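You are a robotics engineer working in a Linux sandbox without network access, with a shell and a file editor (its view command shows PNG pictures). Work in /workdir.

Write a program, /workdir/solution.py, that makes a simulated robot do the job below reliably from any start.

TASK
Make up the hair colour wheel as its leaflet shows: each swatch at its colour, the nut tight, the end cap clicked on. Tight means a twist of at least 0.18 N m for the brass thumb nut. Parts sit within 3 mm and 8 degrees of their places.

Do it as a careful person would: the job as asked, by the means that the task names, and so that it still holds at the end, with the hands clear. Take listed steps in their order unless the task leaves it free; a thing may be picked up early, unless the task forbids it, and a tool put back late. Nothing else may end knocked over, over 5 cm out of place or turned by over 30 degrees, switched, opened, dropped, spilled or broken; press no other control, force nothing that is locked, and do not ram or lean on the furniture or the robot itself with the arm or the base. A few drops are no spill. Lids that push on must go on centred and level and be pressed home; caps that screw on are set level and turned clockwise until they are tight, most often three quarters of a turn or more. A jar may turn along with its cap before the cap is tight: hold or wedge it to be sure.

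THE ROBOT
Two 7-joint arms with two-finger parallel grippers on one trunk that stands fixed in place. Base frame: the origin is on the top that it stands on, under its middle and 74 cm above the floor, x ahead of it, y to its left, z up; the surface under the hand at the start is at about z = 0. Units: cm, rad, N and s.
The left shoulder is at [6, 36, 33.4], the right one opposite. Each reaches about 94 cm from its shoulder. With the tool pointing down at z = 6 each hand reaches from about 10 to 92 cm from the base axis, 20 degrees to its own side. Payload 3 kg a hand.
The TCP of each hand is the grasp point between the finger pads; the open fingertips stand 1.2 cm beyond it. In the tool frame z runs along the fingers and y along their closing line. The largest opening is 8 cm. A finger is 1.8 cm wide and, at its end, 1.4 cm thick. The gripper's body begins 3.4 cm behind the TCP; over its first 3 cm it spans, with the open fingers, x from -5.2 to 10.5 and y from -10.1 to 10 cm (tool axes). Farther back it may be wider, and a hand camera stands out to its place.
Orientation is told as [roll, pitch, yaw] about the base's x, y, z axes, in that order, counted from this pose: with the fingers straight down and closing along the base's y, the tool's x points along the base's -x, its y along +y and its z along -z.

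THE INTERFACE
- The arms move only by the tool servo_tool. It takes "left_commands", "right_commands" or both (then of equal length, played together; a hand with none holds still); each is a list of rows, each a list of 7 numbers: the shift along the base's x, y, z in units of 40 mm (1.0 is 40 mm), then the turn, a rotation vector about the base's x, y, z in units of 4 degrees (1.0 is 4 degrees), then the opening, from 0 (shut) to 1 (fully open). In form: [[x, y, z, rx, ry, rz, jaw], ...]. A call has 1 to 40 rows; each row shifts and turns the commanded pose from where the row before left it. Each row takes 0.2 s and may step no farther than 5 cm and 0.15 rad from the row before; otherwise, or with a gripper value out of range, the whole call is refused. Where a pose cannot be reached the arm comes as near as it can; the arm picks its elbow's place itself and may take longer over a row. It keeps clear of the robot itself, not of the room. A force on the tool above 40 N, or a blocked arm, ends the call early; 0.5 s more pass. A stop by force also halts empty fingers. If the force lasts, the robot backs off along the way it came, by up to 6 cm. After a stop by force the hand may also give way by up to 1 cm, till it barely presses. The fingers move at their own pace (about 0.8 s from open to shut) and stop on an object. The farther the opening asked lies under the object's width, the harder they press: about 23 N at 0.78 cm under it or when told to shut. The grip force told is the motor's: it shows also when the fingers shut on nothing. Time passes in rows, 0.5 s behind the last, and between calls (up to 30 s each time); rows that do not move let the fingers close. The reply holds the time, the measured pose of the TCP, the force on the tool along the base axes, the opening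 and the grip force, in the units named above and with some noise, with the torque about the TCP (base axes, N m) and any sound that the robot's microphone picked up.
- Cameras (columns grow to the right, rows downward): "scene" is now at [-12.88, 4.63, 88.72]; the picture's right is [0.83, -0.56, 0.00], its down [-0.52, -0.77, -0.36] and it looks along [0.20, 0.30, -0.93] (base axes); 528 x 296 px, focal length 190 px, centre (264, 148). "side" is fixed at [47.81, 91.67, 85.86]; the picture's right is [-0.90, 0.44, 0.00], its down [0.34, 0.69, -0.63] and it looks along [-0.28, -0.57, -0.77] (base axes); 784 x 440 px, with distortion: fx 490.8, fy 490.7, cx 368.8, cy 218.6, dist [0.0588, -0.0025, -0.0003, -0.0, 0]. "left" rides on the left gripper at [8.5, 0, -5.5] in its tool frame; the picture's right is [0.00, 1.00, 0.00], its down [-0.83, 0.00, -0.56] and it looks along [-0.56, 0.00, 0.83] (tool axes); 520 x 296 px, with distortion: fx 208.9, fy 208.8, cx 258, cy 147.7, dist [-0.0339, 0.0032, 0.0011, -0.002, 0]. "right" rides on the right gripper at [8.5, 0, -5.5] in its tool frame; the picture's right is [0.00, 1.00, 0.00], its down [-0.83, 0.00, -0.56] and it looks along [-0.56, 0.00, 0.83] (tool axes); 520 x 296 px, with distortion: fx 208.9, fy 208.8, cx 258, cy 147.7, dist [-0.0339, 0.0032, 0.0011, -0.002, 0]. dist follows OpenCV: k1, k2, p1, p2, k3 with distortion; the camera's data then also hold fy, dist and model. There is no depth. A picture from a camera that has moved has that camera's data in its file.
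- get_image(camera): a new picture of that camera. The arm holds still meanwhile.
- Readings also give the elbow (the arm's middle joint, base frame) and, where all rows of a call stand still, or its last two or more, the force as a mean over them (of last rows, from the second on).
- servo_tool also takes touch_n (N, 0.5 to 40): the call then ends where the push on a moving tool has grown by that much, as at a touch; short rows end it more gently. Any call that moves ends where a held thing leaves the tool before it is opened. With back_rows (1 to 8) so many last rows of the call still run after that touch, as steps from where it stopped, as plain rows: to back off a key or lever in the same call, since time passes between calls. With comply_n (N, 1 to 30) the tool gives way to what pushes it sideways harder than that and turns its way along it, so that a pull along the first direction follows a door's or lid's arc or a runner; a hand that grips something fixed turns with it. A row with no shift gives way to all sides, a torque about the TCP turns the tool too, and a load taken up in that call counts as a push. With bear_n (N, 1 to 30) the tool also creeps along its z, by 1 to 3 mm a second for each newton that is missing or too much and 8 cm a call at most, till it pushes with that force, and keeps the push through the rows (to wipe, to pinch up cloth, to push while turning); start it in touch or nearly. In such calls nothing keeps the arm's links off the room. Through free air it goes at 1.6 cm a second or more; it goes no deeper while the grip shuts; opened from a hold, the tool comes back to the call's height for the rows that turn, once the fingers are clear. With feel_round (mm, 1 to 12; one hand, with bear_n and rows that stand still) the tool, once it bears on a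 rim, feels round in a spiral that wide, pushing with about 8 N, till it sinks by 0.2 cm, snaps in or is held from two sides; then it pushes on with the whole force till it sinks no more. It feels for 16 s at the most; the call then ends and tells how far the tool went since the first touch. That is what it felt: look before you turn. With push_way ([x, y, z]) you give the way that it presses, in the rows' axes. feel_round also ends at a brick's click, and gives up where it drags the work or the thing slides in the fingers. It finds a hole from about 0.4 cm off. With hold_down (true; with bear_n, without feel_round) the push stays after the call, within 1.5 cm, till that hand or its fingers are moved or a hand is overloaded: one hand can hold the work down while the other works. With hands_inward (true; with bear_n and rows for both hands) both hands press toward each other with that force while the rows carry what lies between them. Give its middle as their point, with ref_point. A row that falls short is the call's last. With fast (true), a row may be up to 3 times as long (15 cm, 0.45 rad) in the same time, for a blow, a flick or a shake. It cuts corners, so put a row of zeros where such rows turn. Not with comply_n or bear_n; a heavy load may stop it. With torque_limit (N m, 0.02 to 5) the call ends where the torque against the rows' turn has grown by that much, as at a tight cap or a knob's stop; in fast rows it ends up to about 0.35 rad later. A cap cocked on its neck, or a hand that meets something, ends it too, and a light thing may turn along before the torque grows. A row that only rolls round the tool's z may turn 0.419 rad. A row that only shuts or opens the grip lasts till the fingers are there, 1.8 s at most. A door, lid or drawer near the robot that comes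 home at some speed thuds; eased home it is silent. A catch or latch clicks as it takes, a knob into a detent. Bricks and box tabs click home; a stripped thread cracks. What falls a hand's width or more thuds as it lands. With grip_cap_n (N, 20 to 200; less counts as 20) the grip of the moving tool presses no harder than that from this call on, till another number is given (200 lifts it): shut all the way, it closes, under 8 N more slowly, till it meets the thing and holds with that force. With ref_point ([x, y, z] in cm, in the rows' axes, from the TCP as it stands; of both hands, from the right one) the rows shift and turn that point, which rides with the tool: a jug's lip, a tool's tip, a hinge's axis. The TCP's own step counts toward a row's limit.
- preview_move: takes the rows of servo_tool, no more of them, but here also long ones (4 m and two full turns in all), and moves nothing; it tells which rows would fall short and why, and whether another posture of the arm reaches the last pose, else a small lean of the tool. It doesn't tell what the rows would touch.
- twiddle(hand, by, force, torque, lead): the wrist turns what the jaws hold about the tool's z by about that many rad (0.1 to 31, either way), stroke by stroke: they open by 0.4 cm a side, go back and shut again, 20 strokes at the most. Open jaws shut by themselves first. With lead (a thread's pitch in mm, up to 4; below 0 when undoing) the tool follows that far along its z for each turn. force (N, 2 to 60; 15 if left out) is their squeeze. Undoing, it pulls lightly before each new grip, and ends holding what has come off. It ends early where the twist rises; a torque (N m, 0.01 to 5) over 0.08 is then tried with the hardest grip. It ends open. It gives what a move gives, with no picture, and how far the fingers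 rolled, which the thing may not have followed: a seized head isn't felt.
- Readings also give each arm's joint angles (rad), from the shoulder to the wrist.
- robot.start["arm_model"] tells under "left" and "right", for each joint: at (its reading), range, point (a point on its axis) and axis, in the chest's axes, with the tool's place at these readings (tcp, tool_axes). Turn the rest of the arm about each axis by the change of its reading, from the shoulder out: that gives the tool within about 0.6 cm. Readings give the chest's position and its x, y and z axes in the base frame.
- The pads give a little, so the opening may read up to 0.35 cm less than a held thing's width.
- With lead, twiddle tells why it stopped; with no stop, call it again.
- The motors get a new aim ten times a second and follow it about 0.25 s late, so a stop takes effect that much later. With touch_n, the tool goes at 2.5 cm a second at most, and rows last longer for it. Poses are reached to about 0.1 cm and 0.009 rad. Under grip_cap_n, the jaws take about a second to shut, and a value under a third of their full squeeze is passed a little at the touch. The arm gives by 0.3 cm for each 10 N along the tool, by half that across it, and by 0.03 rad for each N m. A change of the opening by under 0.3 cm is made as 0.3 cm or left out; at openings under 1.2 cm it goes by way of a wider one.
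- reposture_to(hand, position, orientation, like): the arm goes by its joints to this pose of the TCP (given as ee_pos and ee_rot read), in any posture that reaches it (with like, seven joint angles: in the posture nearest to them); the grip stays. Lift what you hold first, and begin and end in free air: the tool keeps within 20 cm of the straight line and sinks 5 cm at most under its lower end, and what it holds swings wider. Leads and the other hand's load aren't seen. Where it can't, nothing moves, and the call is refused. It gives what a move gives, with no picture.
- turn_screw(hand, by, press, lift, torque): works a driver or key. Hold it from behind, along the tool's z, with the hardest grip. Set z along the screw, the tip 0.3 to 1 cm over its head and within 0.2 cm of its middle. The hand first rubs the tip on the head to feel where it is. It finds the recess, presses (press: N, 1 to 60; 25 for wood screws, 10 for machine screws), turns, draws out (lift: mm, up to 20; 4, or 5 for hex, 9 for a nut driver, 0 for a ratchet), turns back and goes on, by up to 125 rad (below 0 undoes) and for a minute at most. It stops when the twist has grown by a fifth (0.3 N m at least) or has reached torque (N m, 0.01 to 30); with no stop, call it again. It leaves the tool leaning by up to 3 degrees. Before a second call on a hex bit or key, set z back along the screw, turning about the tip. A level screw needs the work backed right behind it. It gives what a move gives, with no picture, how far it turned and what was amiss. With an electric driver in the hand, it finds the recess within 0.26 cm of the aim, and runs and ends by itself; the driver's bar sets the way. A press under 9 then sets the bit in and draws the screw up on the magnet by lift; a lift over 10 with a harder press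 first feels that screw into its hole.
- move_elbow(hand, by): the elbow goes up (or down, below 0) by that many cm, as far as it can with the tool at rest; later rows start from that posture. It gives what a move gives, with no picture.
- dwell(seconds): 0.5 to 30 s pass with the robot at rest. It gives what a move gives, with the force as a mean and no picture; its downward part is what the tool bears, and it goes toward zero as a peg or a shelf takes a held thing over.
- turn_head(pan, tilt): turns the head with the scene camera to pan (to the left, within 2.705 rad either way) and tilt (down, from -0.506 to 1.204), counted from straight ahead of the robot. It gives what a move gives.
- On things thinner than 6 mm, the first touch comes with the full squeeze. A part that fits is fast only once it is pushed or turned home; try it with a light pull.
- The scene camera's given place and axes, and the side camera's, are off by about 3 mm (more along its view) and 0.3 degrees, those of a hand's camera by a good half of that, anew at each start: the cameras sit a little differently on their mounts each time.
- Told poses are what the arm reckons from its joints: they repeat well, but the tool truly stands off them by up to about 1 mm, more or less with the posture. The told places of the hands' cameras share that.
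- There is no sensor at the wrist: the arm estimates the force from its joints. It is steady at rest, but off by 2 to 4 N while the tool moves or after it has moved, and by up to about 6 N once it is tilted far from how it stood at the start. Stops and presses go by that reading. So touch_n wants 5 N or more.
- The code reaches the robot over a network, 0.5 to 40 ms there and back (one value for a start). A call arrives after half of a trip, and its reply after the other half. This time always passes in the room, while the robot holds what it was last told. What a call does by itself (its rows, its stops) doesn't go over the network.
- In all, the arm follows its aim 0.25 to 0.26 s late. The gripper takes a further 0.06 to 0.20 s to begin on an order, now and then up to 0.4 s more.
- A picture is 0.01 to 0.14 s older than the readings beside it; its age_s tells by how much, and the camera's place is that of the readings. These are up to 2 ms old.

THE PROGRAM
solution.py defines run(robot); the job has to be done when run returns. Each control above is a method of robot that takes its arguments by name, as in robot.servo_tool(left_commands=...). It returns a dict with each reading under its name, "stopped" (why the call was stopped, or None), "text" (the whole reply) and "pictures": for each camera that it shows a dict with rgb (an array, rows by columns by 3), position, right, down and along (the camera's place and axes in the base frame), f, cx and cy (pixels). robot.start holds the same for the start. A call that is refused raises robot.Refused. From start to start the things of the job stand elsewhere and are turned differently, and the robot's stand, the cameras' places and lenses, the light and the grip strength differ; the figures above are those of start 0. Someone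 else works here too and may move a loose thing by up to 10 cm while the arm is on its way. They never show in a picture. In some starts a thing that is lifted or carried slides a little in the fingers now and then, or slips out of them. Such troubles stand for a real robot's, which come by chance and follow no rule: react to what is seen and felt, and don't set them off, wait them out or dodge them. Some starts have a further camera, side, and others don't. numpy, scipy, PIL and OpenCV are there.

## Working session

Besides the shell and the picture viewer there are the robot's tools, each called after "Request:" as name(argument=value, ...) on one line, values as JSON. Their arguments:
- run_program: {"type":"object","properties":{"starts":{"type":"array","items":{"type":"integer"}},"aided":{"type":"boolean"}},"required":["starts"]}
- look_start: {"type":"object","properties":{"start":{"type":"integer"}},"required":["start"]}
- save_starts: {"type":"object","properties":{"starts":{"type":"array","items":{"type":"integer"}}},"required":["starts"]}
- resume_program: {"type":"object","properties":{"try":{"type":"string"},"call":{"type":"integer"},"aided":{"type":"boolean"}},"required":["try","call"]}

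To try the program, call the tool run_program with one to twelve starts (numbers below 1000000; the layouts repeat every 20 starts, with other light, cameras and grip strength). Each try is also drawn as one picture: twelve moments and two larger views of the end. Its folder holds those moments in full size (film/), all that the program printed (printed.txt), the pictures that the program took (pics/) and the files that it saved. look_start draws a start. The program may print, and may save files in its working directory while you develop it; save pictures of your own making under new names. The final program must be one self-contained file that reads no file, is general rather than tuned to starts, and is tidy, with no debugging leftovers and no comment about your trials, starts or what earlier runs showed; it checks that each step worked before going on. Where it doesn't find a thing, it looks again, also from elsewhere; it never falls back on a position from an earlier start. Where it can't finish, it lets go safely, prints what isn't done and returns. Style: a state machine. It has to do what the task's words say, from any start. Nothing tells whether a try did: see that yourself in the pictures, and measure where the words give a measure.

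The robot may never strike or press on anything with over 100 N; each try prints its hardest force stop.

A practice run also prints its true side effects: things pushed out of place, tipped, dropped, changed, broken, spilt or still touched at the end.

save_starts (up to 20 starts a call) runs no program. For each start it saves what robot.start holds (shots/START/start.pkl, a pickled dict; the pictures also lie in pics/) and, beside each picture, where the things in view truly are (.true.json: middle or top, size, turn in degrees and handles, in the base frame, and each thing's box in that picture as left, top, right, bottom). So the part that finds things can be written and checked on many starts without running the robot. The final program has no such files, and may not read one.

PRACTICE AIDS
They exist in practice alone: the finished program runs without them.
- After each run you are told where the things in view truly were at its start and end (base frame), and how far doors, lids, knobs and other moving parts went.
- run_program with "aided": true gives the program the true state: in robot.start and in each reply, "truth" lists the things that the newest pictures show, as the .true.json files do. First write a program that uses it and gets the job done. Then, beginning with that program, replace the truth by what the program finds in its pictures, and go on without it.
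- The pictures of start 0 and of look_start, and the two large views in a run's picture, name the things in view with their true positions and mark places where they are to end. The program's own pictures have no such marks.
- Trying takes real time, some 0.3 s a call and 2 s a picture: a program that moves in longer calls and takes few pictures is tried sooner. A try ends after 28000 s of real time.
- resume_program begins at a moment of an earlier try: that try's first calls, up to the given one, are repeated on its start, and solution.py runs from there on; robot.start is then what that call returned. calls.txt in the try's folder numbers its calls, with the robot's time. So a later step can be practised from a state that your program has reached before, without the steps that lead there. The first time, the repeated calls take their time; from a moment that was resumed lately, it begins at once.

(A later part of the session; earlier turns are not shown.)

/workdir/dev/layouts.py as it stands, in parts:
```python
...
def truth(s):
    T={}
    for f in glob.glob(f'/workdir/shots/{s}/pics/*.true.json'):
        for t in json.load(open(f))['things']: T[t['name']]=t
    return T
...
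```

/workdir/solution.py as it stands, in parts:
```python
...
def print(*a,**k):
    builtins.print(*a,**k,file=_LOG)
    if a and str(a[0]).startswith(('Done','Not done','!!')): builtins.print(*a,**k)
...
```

```bash
cd /workdir; ls; ls dev src runs; wc -l src/*.py dev/*.py; cat src/00_head.py src/10_motion.py
```

```text
dev
pics
runs
shots
solution.py
src
start0
dev:
D.pkl
a.png
b.png
base.py
cam.py
col.py
fitcol.py
kin.py
layouts.png
layouts.py
log.py
m_left0.png
m_left1.png
m_right0.png
m_right1.png
m_scene0.png
m_scene1.png
m_side0.png
m_side1.png
mk.sh
mont.py
phys.py
show.sh
sol.py
t.py
tile.py
tools.py

runs:
002_start1
003_start10
004_start10
005_start10
006_start10
007_start10
008_start8
009_start28
009_start48
010_start8

src:
00_head.py
10_motion.py
    8 src/00_head.py
  389 src/10_motion.py
   26 dev/base.py
   26 dev/cam.py
   27 dev/col.py
   22 dev/fitcol.py
   48 dev/kin.py
   25 dev/layouts.py
   29 dev/log.py
   13 dev/mont.py
   16 dev/phys.py
  397 dev/sol.py
   12 dev/t.py
   13 dev/tile.py
   12 dev/tools.py
 1063 total
"""Makes up the hair colour wheel as its leaflet shows."""

import cv2
import numpy as np
from scipy import ndimage
from scipy.spatial.distance import cdist
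from scipy.spatial.transform import Rotation

# --------------------------------------------------------------------------------------
# Arm geometry
# --------------------------------------------------------------------------------------

HANDS = ("left", "right")
UP = np.array([0.0, 0.0, 1.0])
TOOL_DOWN = np.diag([-1.0, 1.0, -1.0])
MIRROR = np.array([1.0, -1.0, 1.0])         # the left arm moves as the right one's mirror image
SHOULDER = np.array([6.0, -36.0, 33.4])
ELBOW_OFFSET, UPPER_ARM, FOREARM, WRIST_OFFSET, WRIST_TO_TCP = 8.25, 31.6, 38.4, 8.8, 20.7
JOINT_LOW = np.array([-2.862, -1.727, -2.862, 0.105, -2.862, -0.575, -3.647])
JOINT_HIGH = np.array([2.862, 1.727, 2.862, 3.036, 2.862, 3.124, 2.076])
PARKED = np.array([-1.7, 0.0, 0.0, 1.9, 0.0, 1.24, -0.1])


def other(hand):
    return HANDS[1 - HANDS.index(hand)]


def wrap(angle):
    return (angle + np.pi) % (2 * np.pi) - np.pi


def heading(yaw):
    return np.array([np.cos(yaw), np.sin(yaw), 0.0])


def plane_turn(angle, i, j):
    """Rotation matrices that turn axis i toward axis j."""
    angle = np.asarray(angle, float)
    out = np.zeros(angle.shape + (3, 3))
    out[..., 3 - i - j, 3 - i - j] = 1
    out[..., i, i] = out[..., j, j] = np.cos(angle)
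    out[..., j, i] = np.sin(angle)
    out[..., i, j] = -np.sin(angle)
    return out


def rot_y(angle):
    return plane_turn(angle, 2, 0)


def rot_z(angle):
    return plane_turn(angle, 0, 1)


def tool_axes(yaw, lean=0.0):
    """Fingers down, camera looking toward yaw; a positive lean lifts the camera over the TCP."""
    return rot_z(yaw) @ rot_y(lean) @ TOOL_DOWN


def link_frames(hand, q):
    """Origins (n, 7, 3) and axes (n, 7, 3, 3) of the links; the last link's frame is the tool's."""
    q = np.atleast_2d(q)
    axes, turned = [], np.eye(3)
    for joint in range(7):
        turned = turned @ (rot_y if joint % 2 else rot_z)(q[:, joint])
        axes.append(turned)
    shoulder = np.broadcast_to(SHOULDER, (len(q), 3))
    elbow = shoulder + axes[2] @ np.array([ELBOW_OFFSET, 0, UPPER_ARM])
    wrist = elbow + axes[3] @ np.array([-ELBOW_OFFSET, 0, FOREARM])
    tcp = wrist + axes[5] @ np.array([-WRIST_OFFSET, 0, WRIST_TO_TCP])
    origins = np.stack([shoulder, shoulder, elbow, elbow, wrist, wrist, tcp], 1)
    axes = np.stack(axes, 1)
    if hand == "left":
        return origins * MIRROR, axes * np.outer(MIRROR, MIRROR)
    return origins, axes


def tool_pose(hand, q):
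    origins, axes = link_frames(hand, q)
    return origins[0, -1], axes[0, -1]


def postures(hand, place, axes, count=130):
    """All joint angles that put the tool at a pose, sampled over the last joint."""
    if hand == "left":
        place, axes = place * MIRROR, axes * np.outer(MIRROR, MIRROR)
    q7 = np.linspace(JOINT_LOW[6], JOINT_HIGH[6], count)
    axes6 = axes @ rot_z(-q7)
    reach = place - WRIST_TO_TCP * axes[:, 2] + WRIST_OFFSET * axes6[:, :, 0] - SHOULDER
    upper, fore = np.hypot(ELBOW_OFFSET, UPPER_ARM), np.hypot(ELBOW_OFFSET, FOREARM)
    bend = ((reach ** 2).sum(1) - upper ** 2 - fore ** 2) / (2 * upper * fore)
    q4 = (np.arccos(np.clip(bend, -1, 1))
          + np.arctan2(ELBOW_OFFSET, UPPER_ARM) + np.arctan2(ELBOW_OFFSET, FOREARM))
    reach4 = rot_y(-q4) @ np.array([ELBOW_OFFSET, 0, UPPER_ARM]) + [-ELBOW_OFFSET, 0, FOREARM]
    reach6 = np.einsum("nij,ni->nj", axes6, reach)
    swing = reach4[:, 2] / np.hypot(reach6[:, 0], reach6[:, 2])
    valid = (abs(bend) < 1) & (abs(swing) < 1)
    found = []
    for wrist_sign in (1, -1):
        q6 = np.arctan2(-reach6[:, 0], reach6[:, 2]) + wrist_sign * np.arccos(np.clip(swing, -1, 1))
        q6 = wrap(q6 - 1.5) + 1.5
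        reach5 = np.einsum("nij,nj->ni", rot_y(q6), reach6)
        q5 = wrap(-np.arctan2(reach5[:, 1], reach5[:, 0]) + np.arctan2(reach4[:, 1], reach4[:, 0]))
        axes3 = axes6 @ rot_y(-q6) @ rot_z(-q5) @ rot_y(-q4)
        for sign in (1, -1):
            q1 = np.arctan2(sign * axes3[:, 1, 2], sign * axes3[:, 0, 2])
            q2 = sign * np.arccos(np.clip(axes3[:, 2, 2], -1, 1))
            q3 = np.arctan2(sign * axes3[:, 2, 1], -sign * axes3[:, 2, 0])
            found.append(np.stack([q1, q2, q3, q4, q5, q6, q7], 1)[valid])
    q = np.vstack(found)
    return q[((q > JOINT_LOW) & (q < JOINT_HIGH)).all(1)]


def follow(hand, q, place, axes):
    """Carries postures to a nearby pose with the least joint motion; also tells which arrive."""
    q = np.array(q, float)
    for step in range(9):
        origins, links = link_frames(hand, q)
        shift = (place - origins[:, -1]) / 30
        turn = Rotation.from_matrix(axes @ links[:, -1].transpose(0, 2, 1)).as_rotvec()
        miss = np.hstack([shift, turn])
        size = np.linalg.norm(miss, axis=1, keepdims=True)
        if size.max() < 1e-3 or step == 8:
            break
        hinges = np.stack([links[:, j, :, 2 - j % 2] for j in range(7)], 1)
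        if hand == "left":
            hinges = hinges * np.array([-1, 1, -1, 1, -1, 1, -1])[:, None]
        jacobian = np.concatenate([np.cross(hinges, origins[:, -1:] - origins) / 30, hinges], 2)
        normal = jacobian.transpose(0, 2, 1) @ jacobian + 1e-4 * np.eye(6)
        miss *= np.minimum(1, 0.15 / (size + 1e-9))
        q += (jacobian @ np.linalg.solve(normal, miss[..., None]))[..., 0]
    return q, size[:, 0] < 3e-3


# --------------------------------------------------------------------------------------
# Keeping clear: the robot as spheres (link, x, y, z, radius), the room as simple solids
# --------------------------------------------------------------------------------------

def beads(link, start, end, radius, count=2):
    return [(link, *point, radius) for point in np.linspace(start, end, count)]


BODY = np.array(
    beads(0, (0, 0, -17), (0, -2, -8), 6.3) + beads(0, (0, -1, 0), (0, -7.5, 0), 6.0)
    + beads(1, (0, 3, 0), (0, 7.5, 0), 6.0) + beads(1, (0, 3, 7), (0, 0, 17), 5.9, 3)
    + beads(2, (-8.2, 0, -11), (-7, 1, -6), 5.6) + beads(2, (0, 2, 0), (0, 6, 0), 5.5)
    + beads(3, (0, -2, 0), (0, -6, 0), 5.8) + beads(3, (-7, -1, 6), (-8.2, 0, 11), 5.6)
    + beads(4, (0, 0, -22), (0, 3, -18), 5.5) + beads(4, (0, 6, -13), (0, 8, -6), 3.9)
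    + beads(4, (0, 4.5, 0), (0, 8, 0), 4.8) + beads(5, (0, 0, 0), (-4, 0, 0), 5.4)
    + beads(5, (-8.8, 0, -3.5), (-8.8, 0, 1), 4.6) + beads(6, (0, 0, -15.5), (0, 0, -12.5), 4.8)
    + beads(6, (0, -6.5, -12.5), (0, 6.5, -12.5), 2.2) + beads(6, (0, -7.8, -9), (0, 7.8, -9), 2.6, 5)
    + beads(6, (0, -8, -5.6), (0, 8, -5.6), 2.2, 6) + beads(6, (-4.1, 0, -5.7), (-4.1, 0, -7.5), 1.6)
    + beads(6, (5, 0, -8), (5, 0, -8), 1.2, 1) + beads(6, (9.2, 0, -6.3), (9.2, 0, -6.3), 1.9, 1)
    + beads(6, (0, -3, -2), (0, 3, -2), 1.2) + beads(6, (0, -2, 0), (0, 2, 0), 1.0))
LINK, RADIUS = BODY[:, 0].astype(int), BODY[:, 4]
MOVING, HAND_LINK = LINK >= 2, LINK == 6
FINGERS = HAND_LINK & (BODY[:, 3] > -3)
FIXED = np.array(
    [bead for y in (36, -36) for bead in
     beads(0, (6, y, 1), (6, y, 1), 11.0, 1) + beads(0, (6, y, 7), (6, y, 12), 9.9)
     + beads(0, (-3, y - 1, 3), (-3, y + 1, 3), 9.5)]
    + beads(0, (0, 0, 1), (0, 0, 5), 6.2) + beads(0, (0, 0, 10), (-10, 0, 11), 4.6, 4)
    + beads(0, (-0.5, 0, 14), (-11, 0, 78), 3.6, 14) + beads(0, (-11, 0, 88), (-11, 0, 88), 11, 1))[:, 1:]
NEAR, FAR = np.nonzero((LINK[:, None] <= 1) & (LINK >= 4) | (LINK[:, None] == 2) & (LINK >= 5))
LOAD = np.array([[0, 0, 0.5], [4, 0, 0.5], [-4, 0, 0.5], [0, 4, 0.5], [0, -4, 0.5]])
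LEAFLET_WIDTH, LEAFLET_DEPTH, LEAFLET_HEIGHT = 42.0, 19.3, 26.5


def body_spheres(hand, q):
    origins, axes = link_frames(hand, q)
    centres = origins[:, LINK] + np.einsum("nkij,kj->nki", axes[:, LINK], BODY[:, 1:4])
    return centres, origins[:, -1], axes[:, -1]


def sphere_gaps(centres, radii, others, other_radii):
    """For each posture, the least gap between its spheres and some standing spheres."""
    gaps = cdist(centres.reshape(-1, 3), others) - other_radii
    return (gaps.min(1).reshape(centres.shape[:2]) - radii).min(1)


class Room:
    """What the arms must keep clear of, as far as it is known."""

    def __init__(self):
        self.leaflet = None     # (middle of its front edge, yaw toward its back, half width)
        self.post = None
        self.rng = np.random.default_rng(0)

    def leaflet_gap(self, points):
        if self.leaflet is None:
            return np.maximum(points[..., 2] - LEAFLET_HEIGHT, 40 - points[..., 0])
        foot, yaw, half_width = self.leaflet
        local = (points - foot) @ rot_z(yaw)
        slope = np.arctan2(LEAFLET_DEPTH, LEAFLET_HEIGHT)
        face = np.maximum(local[..., 2] * np.sin(slope) - local[..., 0] * np.cos(slope),
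                          local[..., 2] - LEAFLET_HEIGHT)
        side = abs(local[..., 1]) - half_width
        return np.hypot(np.maximum(face, 0), np.maximum(side, 0)) + np.minimum(np.maximum(face, side), 0)

    def slack(self, hand, q, other_q, travelling=False):
        """By how many cm each posture keeps its margins; below zero it does not."""
        q = np.atleast_2d(q)
        centres, tcp, axes = body_spheres(hand, q)
        moving, radii = centres[:, MOVING], RADIUS[MOVING]
        bottom = centres[..., 2] - RADIUS
        gaps = [
            (np.linalg.norm(centres[:, NEAR] - centres[:, FAR], axis=2)
             - RADIUS[NEAR] - RADIUS[FAR]).min(1) - 1.6,
            sphere_gaps(moving, radii, FIXED[:, :3], FIXED[:, 3]),
            sphere_gaps(moving, radii, body_spheres(other(hand), other_q)[0][0], RADIUS) - 2.2,
            (self.leaflet_gap(moving) - radii).min(1),
            bottom[:, MOVING & ~HAND_LINK].min(1) - 7,
            2 * (bottom[:, HAND_LINK & ~FINGERS].min(1) - 2),
            (72 - moving[..., 0] - radii).min(1),
            (moving[..., 0] - radii + 50).min(1),
            25 * np.minimum(q - JOINT_LOW, JOINT_HIGH - q).min(1),
        ]
        if travelling:
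            load = tcp[:, None] + np.einsum("nij,kj->nki", axes, LOAD)
            lowest = np.concatenate([load - 1.5 * UP, moving - radii[:, None] * UP], 1)
            gaps += [lowest[..., 2].min(1) - 2.5, self.leaflet_gap(load).min(1) - 1.5,
                     sphere_gaps(load, -1.0, FIXED[:, :3], FIXED[:, 3]),
                     8 * (0.0 - axes[:, 2, 2])]
            if self.post is not None:
                aside = np.linalg.norm(lowest[..., :2] - self.post[:2], axis=2) - 6
                gaps.append(np.maximum(aside, lowest[..., 2] - 7.5).min(1))
        return np.min(gaps, 0)

    def stances(self, hand, poses, other_q):
        """Postures at the first pose from which the tool can pass through all, with their slack."""
        q = postures(hand, *poses[-1])
        slack = self.slack(hand, q, other_q) if len(q) else np.zeros(0)
        for pose in poses[-2::-1]:
            q, slack = q[slack > 0], slack[slack > 0]
            if not len(q):
                break
            moved, arrived = follow(hand, q, *pose)
            smooth = arrived & (abs(moved - q).max(1) < 0.9)
            q, slack = moved, np.where(smooth, np.minimum(slack, self.slack(hand, moved, other_q)), -1)
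        return q[slack > 0], slack[slack > 0]

    def route(self, hand, start, goal, other_q):
        """Joint-space waypoints from start to goal, joined by clear straight moves, or None."""
        ends = np.array([start, goal])
        end_slack = self.slack(hand, ends, other_q, True)

        def clear(a, b):
            steps = np.linspace(a, b, int(abs(b - a).max() / 0.04) + 2)
            away = abs(steps[:, None] - ends).max(2)
            needed = np.minimum(2.0, (end_slack - 0.3 + 2.0 * away).min(1))
            return all((self.slack(hand, steps[k::4], other_q, True) > needed[k::4]).all()
                       for k in (2, 0, 1, 3) if k < len(steps))

        if clear(start, goal):
            return [goal]
        middle = ends.mean(0)
        for spread in (0.2, 0.4, 0.7):
            vias = middle + self.rng.normal(0, spread, (300, 7))
            vias = vias[self.slack(hand, vias, other_q, True) > 2.5]
            length = np.linalg.norm(vias - start, axis=1) + np.linalg.norm(vias - goal, axis=1)
            tilt = link_frames(hand, vias)[1][:, -1, 2, 2]
            for via in vias[np.argsort(length + 2 * tilt)[:25]]:
                if clear(start, via) and clear(via, goal):
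                    return [via, goal]
        return self.grow_route(ends, clear)

    def grow_route(self, ends, clear):
        """Grows a random tree from either end till they meet, then cuts the corners."""
        trees = [[[ends[0]]], [[ends[1]]]]

        def extend(tree, target, stride):
            branch = min(tree, key=lambda path: np.linalg.norm(path[-1] - target))
            step = target - branch[-1]
            node = branch[-1] + step * min(1, stride / (np.linalg.norm(step) + 1e-9))
            if not clear(branch[-1], node):
                return None
            tree.append(branch + [node])
            return node

        for attempt in range(1200):
            side = attempt % 2
            target = ends[0] + (ends[1] - ends[0]) * self.rng.random() + self.rng.normal(0, 1, 7)
            node = extend(trees[side], target, self.rng.uniform(0.3, 1.2))
            if node is None:
                continue
            if extend(trees[1 - side], node, 99) is not None:
                path, short = trees[0][-1] + trees[1][-1][::-1][1:], [0]
                while short[-1] < len(path) - 1:
                    short.append(next(k for k in range(len(path) - 1, short[-1], -1)
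                                      if k == short[-1] + 1 or clear(path[short[-1]], path[k])))
                return [path[k] for k in short[1:]]
            extend(trees[1 - side], node, 0.6)
        return None


# --------------------------------------------------------------------------------------
# Driving the arms
# --------------------------------------------------------------------------------------

class Setback(Exception):
    """A step did not go as meant; the state machine decides what to try next."""


class Arms:
    """The robot's calls in cm and rotation matrices, with the newest readings."""

    def __init__(self, robot, room):
        self.robot, self.room = robot, room
        self.reading = robot.start
        self.jaw = {hand: self.gap(hand) for hand in HANDS}

    def call(self, control, **arguments):
        try:
            self.reading = getattr(self.robot, control)(**arguments)
        except self.robot.Refused as refusal:
            raise Setback(f"{control} was refused: {refusal}") from None
        return self.reading

    def place(self, hand):
        return np.array(self.reading[f"{hand}_ee_pos"], float)

    def axes(self, hand):
        return Rotation.from_euler("xyz", self.reading[f"{hand}_ee_rot"]).as_matrix() @ TOOL_DOWN

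    def joints(self, hand):
        return np.array(self.reading[f"{hand}_joint angles"], float)

    def gap(self, hand):
        return float(self.reading[f"{hand}_finger_gap"])

    def force(self, hand):
        return np.array(self.reading[f"{hand}_force"], float)

    def rows(self, hand, shift, turn=(0, 0, 0), stride=2.0):
        count = int(np.ceil(max(np.linalg.norm(shift) / stride, np.linalg.norm(turn) / 0.12, 1e-6)))
        count = min(count, 40)
        row = np.concatenate([np.divide(shift, 4 * count), np.degrees(turn) / (4 * count),
                              [np.clip(self.jaw[hand] / 8, 0, 1)]])
        return {f"{hand}_commands": [row.tolist()] * count}

    def rows_to(self, hand, place, axes=None, stride=2.0):
        turn = np.zeros(3) if axes is None else Rotation.from_matrix(axes @ self.axes(hand).T).as_rotvec()
        return self.rows(hand, place - self.place(hand), turn, stride)

    def can_slide(self, hand, place, axes=None):
        reply = self.robot.preview_move(**self.rows_to(hand, place, axes, 1.0))
        return "fall short" not in reply["text"]

    def slide(self, hand, place, axes=None, stride=2.0, **options):
        """Moves the tool along a straight line; tells whether it ran without a stop."""
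        return not self.call("servo_tool", **self.rows_to(hand, place, axes, stride), **options)["stopped"]

    def set_jaw(self, hand, width, **options):
        self.jaw[hand] = width
        self.call("servo_tool", **self.rows(hand, np.zeros(3)), **options)

    def travel(self, hand, goal):
        """Takes the arm through free air to a posture."""
        start = self.joints(hand)
        route = self.room.route(hand, start, goal, self.joints(other(hand)))
        if route is None:
            raise Setback(f"no clear way for the {hand} arm")
        for waypoint in route:
            self.swing(hand, start, waypoint)
            start = waypoint

    def swing(self, hand, start, goal):
        """One straight joint move, split where the tool would stray far from its chord."""
        path = link_frames(hand, np.linspace(start, goal, 21))[0][:, -1]
        stray = np.linalg.norm(path - np.linspace(path[0], path[-1], 21), axis=1).max()
        if stray > 14 or path[:, 2].min() < path[[0, -1], 2].min() - 3:
            self.swing(hand, start, (start + goal) / 2)
            self.swing(hand, (start + goal) / 2, goal)
            return
        place, axes = tool_pose(hand, goal)
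        angles = Rotation.from_matrix(axes @ TOOL_DOWN).as_euler("xyz")
        reply = self.call("reposture_to", hand=hand, position=place.tolist(),
                          orientation=angles.tolist(), like=goal.tolist())
        if reply["stopped"] or np.linalg.norm(self.place(hand) - place) > 1.5:
            raise Setback(f"the {hand} arm was stopped on its way: {reply['stopped']}")

    def park(self, hand):
        if abs(self.joints(hand) - PARKED).max() > 0.3:
            self.travel(hand, PARKED)

    def effort(self, hand, q, slack, start=None):
        """Ranks postures: roomy, near the present one, and with the elbow and wrist unstrained."""
        start = self.joints(hand) if start is None else start
        strain = abs(q[:, 4]) + abs(q[:, 1]) + 0.5 * abs(q[:, 2]) + 0.3 * abs(q[:, 0])
        return 0.25 * np.linalg.norm(q - start, axis=1) + 0.5 * strain - np.minimum(slack, 3.5)

    def go(self, hand, poses):
        """Brings the tool to the first pose, in a posture from which the others can be reached."""
        q, slack = self.room.stances(hand, poses, self.joints(other(hand)))
        if not len(q):
            raise Setback(f"the {hand} arm has no posture for this")
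        self.travel(hand, q[np.argmin(self.effort(hand, q, slack))])
```

```bash
cd /workdir; cat dev/mk.sh dev/log.py dev/phys.py dev/show.sh dev/tile.py dev/cam.py dev/layouts.py
```

```text
#!/bin/bash
cd /workdir; (cat src/[0-9]*.py; cat dev/log.py; cat) > solution.py; cat src/[0-9]*.py > dev/sol.py

import pickle, time, builtins
import threading, os, faulthandler
faulthandler.dump_traceback_later(900, exit=True)
_LOG=open('log.txt','w',buffering=1)
def print(*a,**k):
    builtins.print(*a,**k,file=_LOG)
    if a and str(a[0]).startswith(('Done','Not done','!!')): builtins.print(*a,**k)
class Spy:
    """dev only: logs calls and saves pictures"""
    def __init__(s,r): s._r=r; s.start=r.start; s.Refused=r.Refused; s.n=0; s.last=r.start; s.tag=''
    def __getattr__(s,name):
        def f(**kw):
            s.n+=1
            try: r=getattr(s._r,name)(**kw)
            except s.Refused as e: print(f'  #{s.n} {name} REFUSED {e}'); raise
            h=kw.get('hand') or ('left' if 'left_commands' in kw else 'right')
            if name=='get_image':
                pickle.dump((r['pictures'][kw['camera']],{k:v for k,v in s.last.items() if k not in('pictures','arm_model')}|{'truth':r.get('truth'),'tag':s.tag,'hand':kw['camera']}),open(f'p{s.n:04d}.pkl','wb')); print(f'  #{s.n} pic {kw["camera"]} {s.tag}')
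            elif name=='preview_move':
                if 'short' in r['text']: print(f'  #{s.n} preview',r['text'])
            else:
                s.last=r
                ex=[l for l in r['text'].split('\n') if not l.startswith(('left_','right_','t:','chest','head','left joints','right joints'))]
                o={k:(round(v,2) if isinstance(v,float) else v) for k,v in kw.items() if not k.endswith('commands') and k not in('hand','position','orientation','like')}
                dq=f" dq {np.abs(np.array(r[h+'_joint angles'])-kw['like']).max():.2f}" if 'like' in kw else ''
                print(f"  #{s.n} t{r['t']} {name[:5]} {h[0]} {o or ''} p{r[h+'_ee_pos']} r{r[h+'_ee_rot']} F{r[h+'_force']} T{r[h+'_ft_torque']} g{r[h+'_finger_gap']} q{np.round(r[h+'_joint angles'],1).tolist()}{dq} {' | '.join(ex)}".replace(', ',','))
            return r
        return f
import json
NAMES='black brown red orange gold white grey blue green purple'.split()
def setup(robot):
    robot=Spy(robot);room=Room();A=Arms(robot,room)
    T={t['name']:t for t in robot.start['truth']} if isinstance(robot.start.get('truth'),list) else None
    return robot,room,A,T
def leaf(room,c,yaw):
    a=np.radians(yaw+90);room.leaflet=(np.array([*c[:2],0])-9.65*heading(a),a,21)
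def truth(A,robot,h,name):
    r=robot.get_image(camera=h)
    for t in r['truth']:
        if name in t['name']: print('   TRUE',t['name'],t['centre'],t['yaw'],t['tilt'],t['foot_top_z'])
def settle(A,h,p,R):
    for k in range(3):
        A.slide(h,p,R)
        if np.abs(A.place(h)-p).max()<.025:break
#!/bin/bash
# show.sh rundir  : compact log
sed 's/ q\[[^]]*\]//; s/; the commanded pose is now the measured one//; s/the force on the tool changed by as much as was asked/TOUCH/; s/ (left hand)//; s/ (right hand)//' $1/log.txt
import sys,pickle,cv2,numpy as np
# tile.py out scale cols flip files...
out,sc,cols,flip=sys.argv[1],float(sys.argv[2]),int(sys.argv[3]),int(sys.argv[4])
ims=[]
for f in sys.argv[5:]:
    im=pickle.load(open(f,'rb'))[0]['rgb'][:,:,::-1] if f.endswith('pkl') else cv2.imread(f)
    if flip: im=im[::-1,::-1]
    im=cv2.resize(im,None,fx=sc,fy=sc,interpolation=cv2.INTER_CUBIC if sc>=1 else cv2.INTER_AREA)
    if ims: im=cv2.resize(im,ims[0].shape[1::-1])
    cv2.putText(im,f.split('/')[-1],(4,14),0,.45,(0,255,255),1)
    ims.append(im)
while len(ims)%cols: ims.append(ims[0]*0)
cv2.imwrite(out,np.vstack([np.hstack(ims[i:i+cols]) for i in range(0,len(ims),cols)]))
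import numpy as np,cv2,pickle
def load(f): return pickle.load(open(f,'rb'))
def proj(c,P):
    d=np.asarray(P,float)-c['position'];z=d@c['along'];x=d@c['right']/z;y=d@c['down']/z
    k1,k2,p1,p2,k3=c.get('dist',np.zeros(5));r=x*x+y*y;g=1+r*(k1+r*(k2+r*k3))
    u=(x*g+2*p1*x*y+p2*(r+2*x*x))*c['f']+c['cx'];v=(y*g+p1*(r+2*y*y)+2*p2*x*y)*c.get('fy',c['f'])+c['cy']
    bad=(z<=0)|(r>4)
    return np.stack([np.where(bad,-999,u),np.where(bad,-999,v)],-1)
def ortho(c,o,u,v,ur,vr,res,grid=1,label=True):
    a=np.arange(ur[0],ur[1],res);b=np.arange(vr[1],vr[0],-res)
    P=np.array(o,float)+a[None,:,None]*np.array(u,float)+b[:,None,None]*np.array(v,float)
    m=proj(c,P).astype(np.float32)
    im=cv2.remap(np.ascontiguousarray(c['rgb'][:,:,::-1]),m[...,0],m[...,1],cv2.INTER_CUBIC)
    if grid:
        for x in np.arange(np.ceil(ur[0]/grid)*grid,ur[1],grid):
            i=int(round((x-ur[0])/res))
            for y in np.arange(np.ceil(vr[0]/grid)*grid,vr[1],grid):
                j=int(round((vr[1]-y)/res)); cv2.drawMarker(im,(i,j),(0,255,0),cv2.MARKER_CROSS,4)
            cv2.putText(im,f'{x:g}',(i-4,len(b)-3),0,.35,(0,255,255))
        for y in np.arange(np.ceil(vr[0]/grid)*grid,vr[1],grid):
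            cv2.putText(im,f'{y:g}',(0,int((vr[1]-y)/res)+4),0,.35,(0,255,255))
    return im
def H(*i):
    h=max(x.shape[0] for x in i);return np.hstack([np.pad(x,((0,h-x.shape[0]),(0,0),(0,0))) for x in i])
def V(*i):
    w=max(x.shape[1] for x in i);return np.vstack([np.pad(x,((0,0),(0,w-x.shape[1]),(0,0))) for x in i])
import json,glob,pickle,numpy as np,cv2
def truth(s):
    T={}
    for f in glob.glob(f'/workdir/shots/{s}/pics/*.true.json'):
        for t in json.load(open(f))['things']: T[t['name']]=t
    return T
if __name__=='__main__':
  ims=[]
  for s in range(20):
    T=truth(s); d=pickle.load(open(f'shots/{s}/start.pkl','rb'))
    print(s,len(T),'L',d['left_ee_pos'],'R',d['right_ee_pos'],[l for l in d['text'].split('\n') if 'head' in l], d['pictures']['scene']['position'],d['pictures']['scene']['f'],d['pictures']['left']['f'],d['pictures']['left']['rgb'].shape)
    print('   base',T.get('colour wheel base',{}).get('centre'),T.get('colour wheel base',{}).get('yaw'),'leaf',T.get('wheel leaflet',{}).get('centre'),T.get('wheel leaflet',{}).get('yaw'),T.get('wheel leaflet',{}).get('size'))
    im=np.full((260,400,3),255,np.uint8)
    P=lambda x,y:(int(200-y*2.2),int(200-x*2.2))
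    for y in(36,-36): cv2.circle(im,P(6,y),15,(0,0,0),1)
    for n,t in T.items():
        c=t['centre'];a=np.radians(t['yaw']);w,h=t['size'][:2]
        pts=np.array([P(c[0]+np.cos(a)*i*w/2-np.sin(a)*j*h/2,c[1]+np.sin(a)*i*w/2+np.cos(a)*j*h/2) for i,j in((1,1),(1,-1),(-1,-1),(-1,1))])
        col=(0,0,255) if 'swatch' in n else (255,0,0)
        if 'base' in n or 'disc' in n: cv2.circle(im,P(c[0],c[1]),int(w*1.1),col,1)
        else: cv2.polylines(im,[pts],True,col,1)
    cv2.putText(im,f'{s} n={len(T)}',(5,20),0,0.6,(0,0,0))
    cv2.rectangle(im,(0,0),(399,259),(0,0,0))
    ims.append(im)
  cv2.imwrite('dev/layouts.png',np.vstack([np.hstack(ims[i*4:i*4+4]) for i in range(5)]))
```

View /workdir/dev/layouts.png

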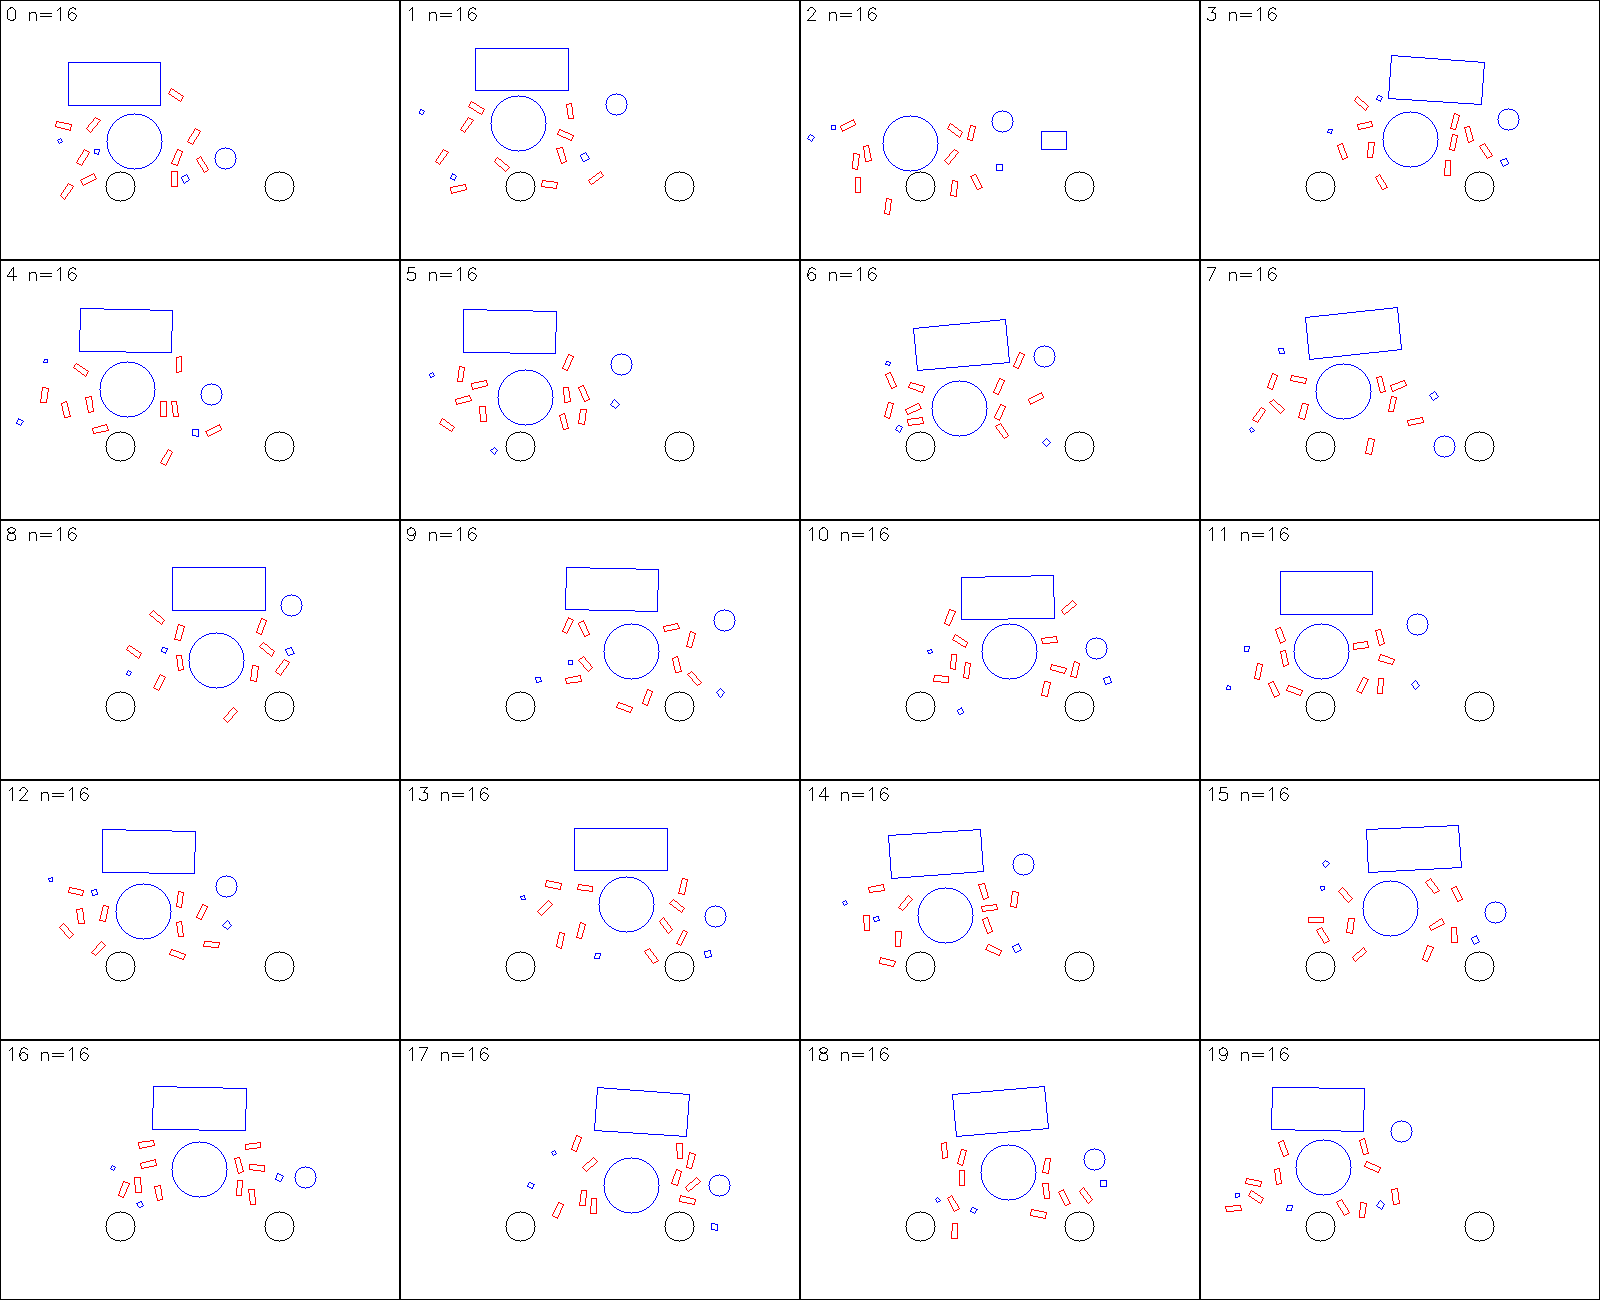

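```bash
cd /workdir; cat solution.py | sed -n '/^import json/,$p' | head -120; ls runs/009_start28 runs/004_start10 runs/003_start10; python3 -c "
import sys;sys.path.insert(0,'dev')
from layouts import truth
T=truth(8)
for k,v in T.items(): print(v)
"
```

```text
import json
NAMES='black brown red orange gold white grey blue green purple'.split()
def setup(robot):
    robot=Spy(robot);room=Room();A=Arms(robot,room)
    T={t['name']:t for t in robot.start['truth']} if isinstance(robot.start.get('truth'),list) else None
    return robot,room,A,T
def leaf(room,c,yaw):
    a=np.radians(yaw+90);room.leaflet=(np.array([*c[:2],0])-9.65*heading(a),a,21)
def truth(A,robot,h,name):
    r=robot.get_image(camera=h)
    for t in r['truth']:
        if name in t['name']: print('   TRUE',t['name'],t['centre'],t['yaw'],t['tilt'],t['foot_top_z'])
def settle(A,h,p,R):
    for k in range(3):
        A.slide(h,p,R)
        if np.abs(A.place(h)-p).max()<.025:break
def run(robot):
    robot,room,A,T=setup(robot)
    W=T['colour wheel base'];c=np.array([*W['centre'][:2],0]);room.post=c;L=T['wheel leaflet'];leaf(room,L['centre'],L['yaw'])
    h='left';A.park('right');rng=np.random.default_rng(0);out=[]
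    while len(out)<150:
        p=np.array([rng.uniform(10,42),rng.uniform(-10,50),rng.uniform(8,14)]);R=tool_axes(rng.uniform(-3.14,3.14))
        Q=postures(h,p,R)
        if not len(Q): continue
        Q=Q[room.slack(h,Q,PARKED,True)>2]
        if not len(Q): continue
        g=Q[rng.integers(len(Q))];q=A.joints(h)
        rt=room.route(h,q,g,PARKED) if room.slack(h,np.linspace(q,g,60),PARKED,True).min()>1.5 else None
        if rt is None or len(rt)>1: continue
        t=A.reading['t']
        try: A.call('reposture_to',hand=h,position=p.tolist(),orientation=Rotation.from_matrix(R@TOOL_DOWN).as_euler('xyz').tolist(),like=g.tolist());ok=1
        except Setback: ok=0
        out.append((q,g,ok,A.joints(h),A.reading['t']-t))
    pickle.dump(out,open('legs.pkl','wb'))
runs/003_start10:
calls.txt
film
film.png
leaf0.pkl
leaf1.pkl
leaf10.pkl
leaf11.pkl
leaf2.pkl
leaf3.pkl
leaf4.pkl
leaf5.pkl
leaf6.pkl
leaf7.pkl
leaf8.pkl
leaf9.pkl
leaf_all.pkl
pics
printed.txt
solution.py
wheel_a.pkl
wheel_b.pkl
wheel_c.pkl
wheel_d.pkl

runs/004_start10:
calls.txt
cap0.pkl
cap1.pkl
cap2.pkl
cap3.pkl
cap4.pkl
disc0.pkl
disc1.pkl
disc2.pkl
disc3.pkl
film
film.png
fing0.pkl
fing20.pkl
fing40.pkl
grip0.pkl
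grip1.pkl
grip2.pkl
grip3.pkl
grip4.pkl
nut0.pkl
nut1.pkl
nut2.pkl
nut3.pkl
nut4.pkl
pics
printed.txt
purple0.pkl
purple1.pkl
purple2.pkl
purple3.pkl
purple4.pkl
purple5.pkl
purple6.pkl
purple7.pkl
solution.py

runs/009_start28:
calls.txt
film
film.png
p0007.pkl
p0011.pkl
p0014.pkl
p0017.pkl
p0023.pkl
p0031.pkl
p0041.pkl
p0045.pkl
p0048.pkl
p0051.pkl
pics
printed.txt
solution.py
{'name': 'colour wheel base', 'centre': [27.0, -7.5, 3.6], 'size': [25.6, 25.6, 7.2], 'yaw': -89.0, 'tilt': 0, 'foot_top_z': [0.0, 7.2]}
{'name': 'black hair swatch', 'centre': [21.2, -24.8, 0.8], 'size': [2.5, 6.8, 1.6], 'yaw': -97.0, 'tilt': 1, 'foot_top_z': [0.0, 1.6]}
{'name': 'brown hair swatch', 'centre': [39.7, 9.3, 0.8], 'size': [2.5, 6.8, 1.6], 'yaw': 74.0, 'tilt': 1, 'foot_top_z': [0.0, 1.6]}
{'name': 'red hair swatch', 'centre': [42.5, -27.9, 0.8], 'size': [2.5, 6.8, 1.6], 'yaw': -108.0, 'tilt': 1, 'foot_top_z': [0.0, 1.6]}
{'name': 'orange hair swatch', 'centre': [26.0, 9.1, 0.8], 'size': [2.5, 6.8, 1.6], 'yaw': 97.0, 'tilt': 1, 'foot_top_z': [0.0, 1.6]}
{'name': 'gold hair swatch', 'centre': [23.9, -37.5, 0.8], 'size': [2.5, 6.8, 1.6], 'yaw': -125.0, 'tilt': 1, 'foot_top_z': [0.0, 1.6]}
{'name': 'white hair swatch', 'centre': [31.1, 29.9, 0.8], 'size': [2.5, 6.8, 1.6], 'yaw': -34.0, 'tilt': 1, 'foot_top_z': [0.0, 1.6]}
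{'name': 'grey hair swatch', 'centre': [2.4, -14.0, 0.8], 'size': [2.5, 6.8, 1.6], 'yaw': 47.0, 'tilt': 1, 'foot_top_z': [0.0, 1.6]}
{'name': 'blue hair swatch', 'centre': [17.0, 18.3, 0.8], 'size': [2.5, 6.8, 1.6], 'yaw': -118.0, 'tilt': 1, 'foot_top_z': [0.0, 1.6]}
{'name': 'green hair swatch', 'centre': [46.6, 19.4, 0.8], 'size': [2.5, 6.8, 1.6], 'yaw': 139.0, 'tilt': 1, 'foot_top_z': [0.0, 1.6], 'box': [228, -10, 279, 26]}
{'name': 'purple hair swatch', 'centre': [32.1, -30.6, 0.8], 'size': [2.5, 6.8, 1.6], 'yaw': 141.0, 'tilt': 1, 'foot_top_z': [0.0, 1.6]}
{'name': 'spacer sleeve', 'centre': [31.7, 16.3, 0.8], 'size': [2.2, 2.2, 1.6], 'yaw': -106.0, 'tilt': 0, 'foot_top_z': [0.0, 1.6]}
{'name': 'clamp disc', 'centre': [51.9, -41.4, 0.8], 'size': [10.0, 10.0, 1.6], 'yaw': -118.0, 'tilt': 0, 'foot_top_z': [0.0, 1.6]}
{'name': 'brass thumb nut', 'centre': [31.1, -40.9, 0.7], 'size': [2.8, 2.8, 1.4], 'yaw': -157.0, 'tilt': 0, 'foot_top_z': [0.0, 1.4]}
{'name': 'pink end cap', 'centre': [21.2, 32.4, 0.9], 'size': [1.7, 1.7, 1.7], 'yaw': 60.0, 'tilt': 0, 'foot_top_z': [0.0, 1.7]}
{'name': 'wheel leaflet', 'centre': [59.5, -8.7, 13.3], 'size': [42.0, 19.3, 26.5], 'yaw': -90.0, 'tilt': 0, 'foot_top_z': [0.0, 26.5], 'box': [-12, 30, 215, 307]}
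```

```bash
cd /workdir; python3 dev/tile.py dev/a.png 1 3 1 runs/003_start10/wheel_{a,b,c}.pkl runs/004_start10/{purple0,purple3,disc0,nut0,cap0}.pkl runs/009_start28/p00{07,11,14,17}.pkl; sed -n '/^def run/,$p' runs/009_start28/solution.py; dev/show.sh runs/009_start28 2>/dev/null | head -60
```

```text
def run(robot):
    robot,room,A,T=setup(robot)
    W=T['colour wheel base'];c=np.array([*W['centre'][:2],0]);room.post=c;L=T['wheel leaflet'];leaf(room,L['centre'],L['yaw'])
    h='left';A.park('right')
    def pick(p,R,w):
        A.go(h,[(p+6*UP,R),(p,R)]);A.set_jaw(h,w);A.slide(h,p,R,touch_n=8);A.set_jaw(h,0);robot.get_image(camera=h);A.slide(h,p+6*UP,R)
    for n,(dx,dy,flip) in {'orange':(0,0,1),'white':(.15,0,1),'blue':(0,.15,0),'brown':(-.15,0,1),'black':(0,.25,1),'purple':(.25,0,1),'red':(-.25,0,1)}.items():
      try:
        t=T[n+' hair swatch'];a=np.radians(t['yaw']+90);p=np.array([*t['centre'][:2],1.8])-1.8*heading(a)
        pick(p,tool_axes(a+flip*np.pi),3.5)
        b=np.radians(W['yaw']+90-36*NAMES.index(n));R=tool_axes(b+flip*np.pi);w=c+(5.8+dx)*heading(b)+dy*heading(b+np.pi/2)+3.4*UP
        A.go(h,[(w+8*UP,R),(w,R)]);robot.get_image(camera=h);A.slide(h,w+1*UP,R)
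        print('>> aim',n,w.round(2),dx,dy)
        A.slide(h,w-.2*UP,R,stride=.1,touch_n=8);print('>> at',A.place(h)-w,A.reading['stopped'] is not None);robot.get_image(camera=h)
        A.set_jaw(h,2.1);A.slide(h,w+8*UP,R)
        r=robot.get_image(camera=h)
        for t in r['truth']:
            if n in t['name']: print('>> TRUE',((np.array(t['centre'])-c)@rot_z(b)).round(2),round(np.degrees(wrap(np.radians(t['yaw']+90)-b))),t['tilt'],t['foot_top_z'])
            if 'base' in t['name']:print('>> base',t['centre'],t['yaw'])
      except Setback as e: print('>> ',n,e)
```

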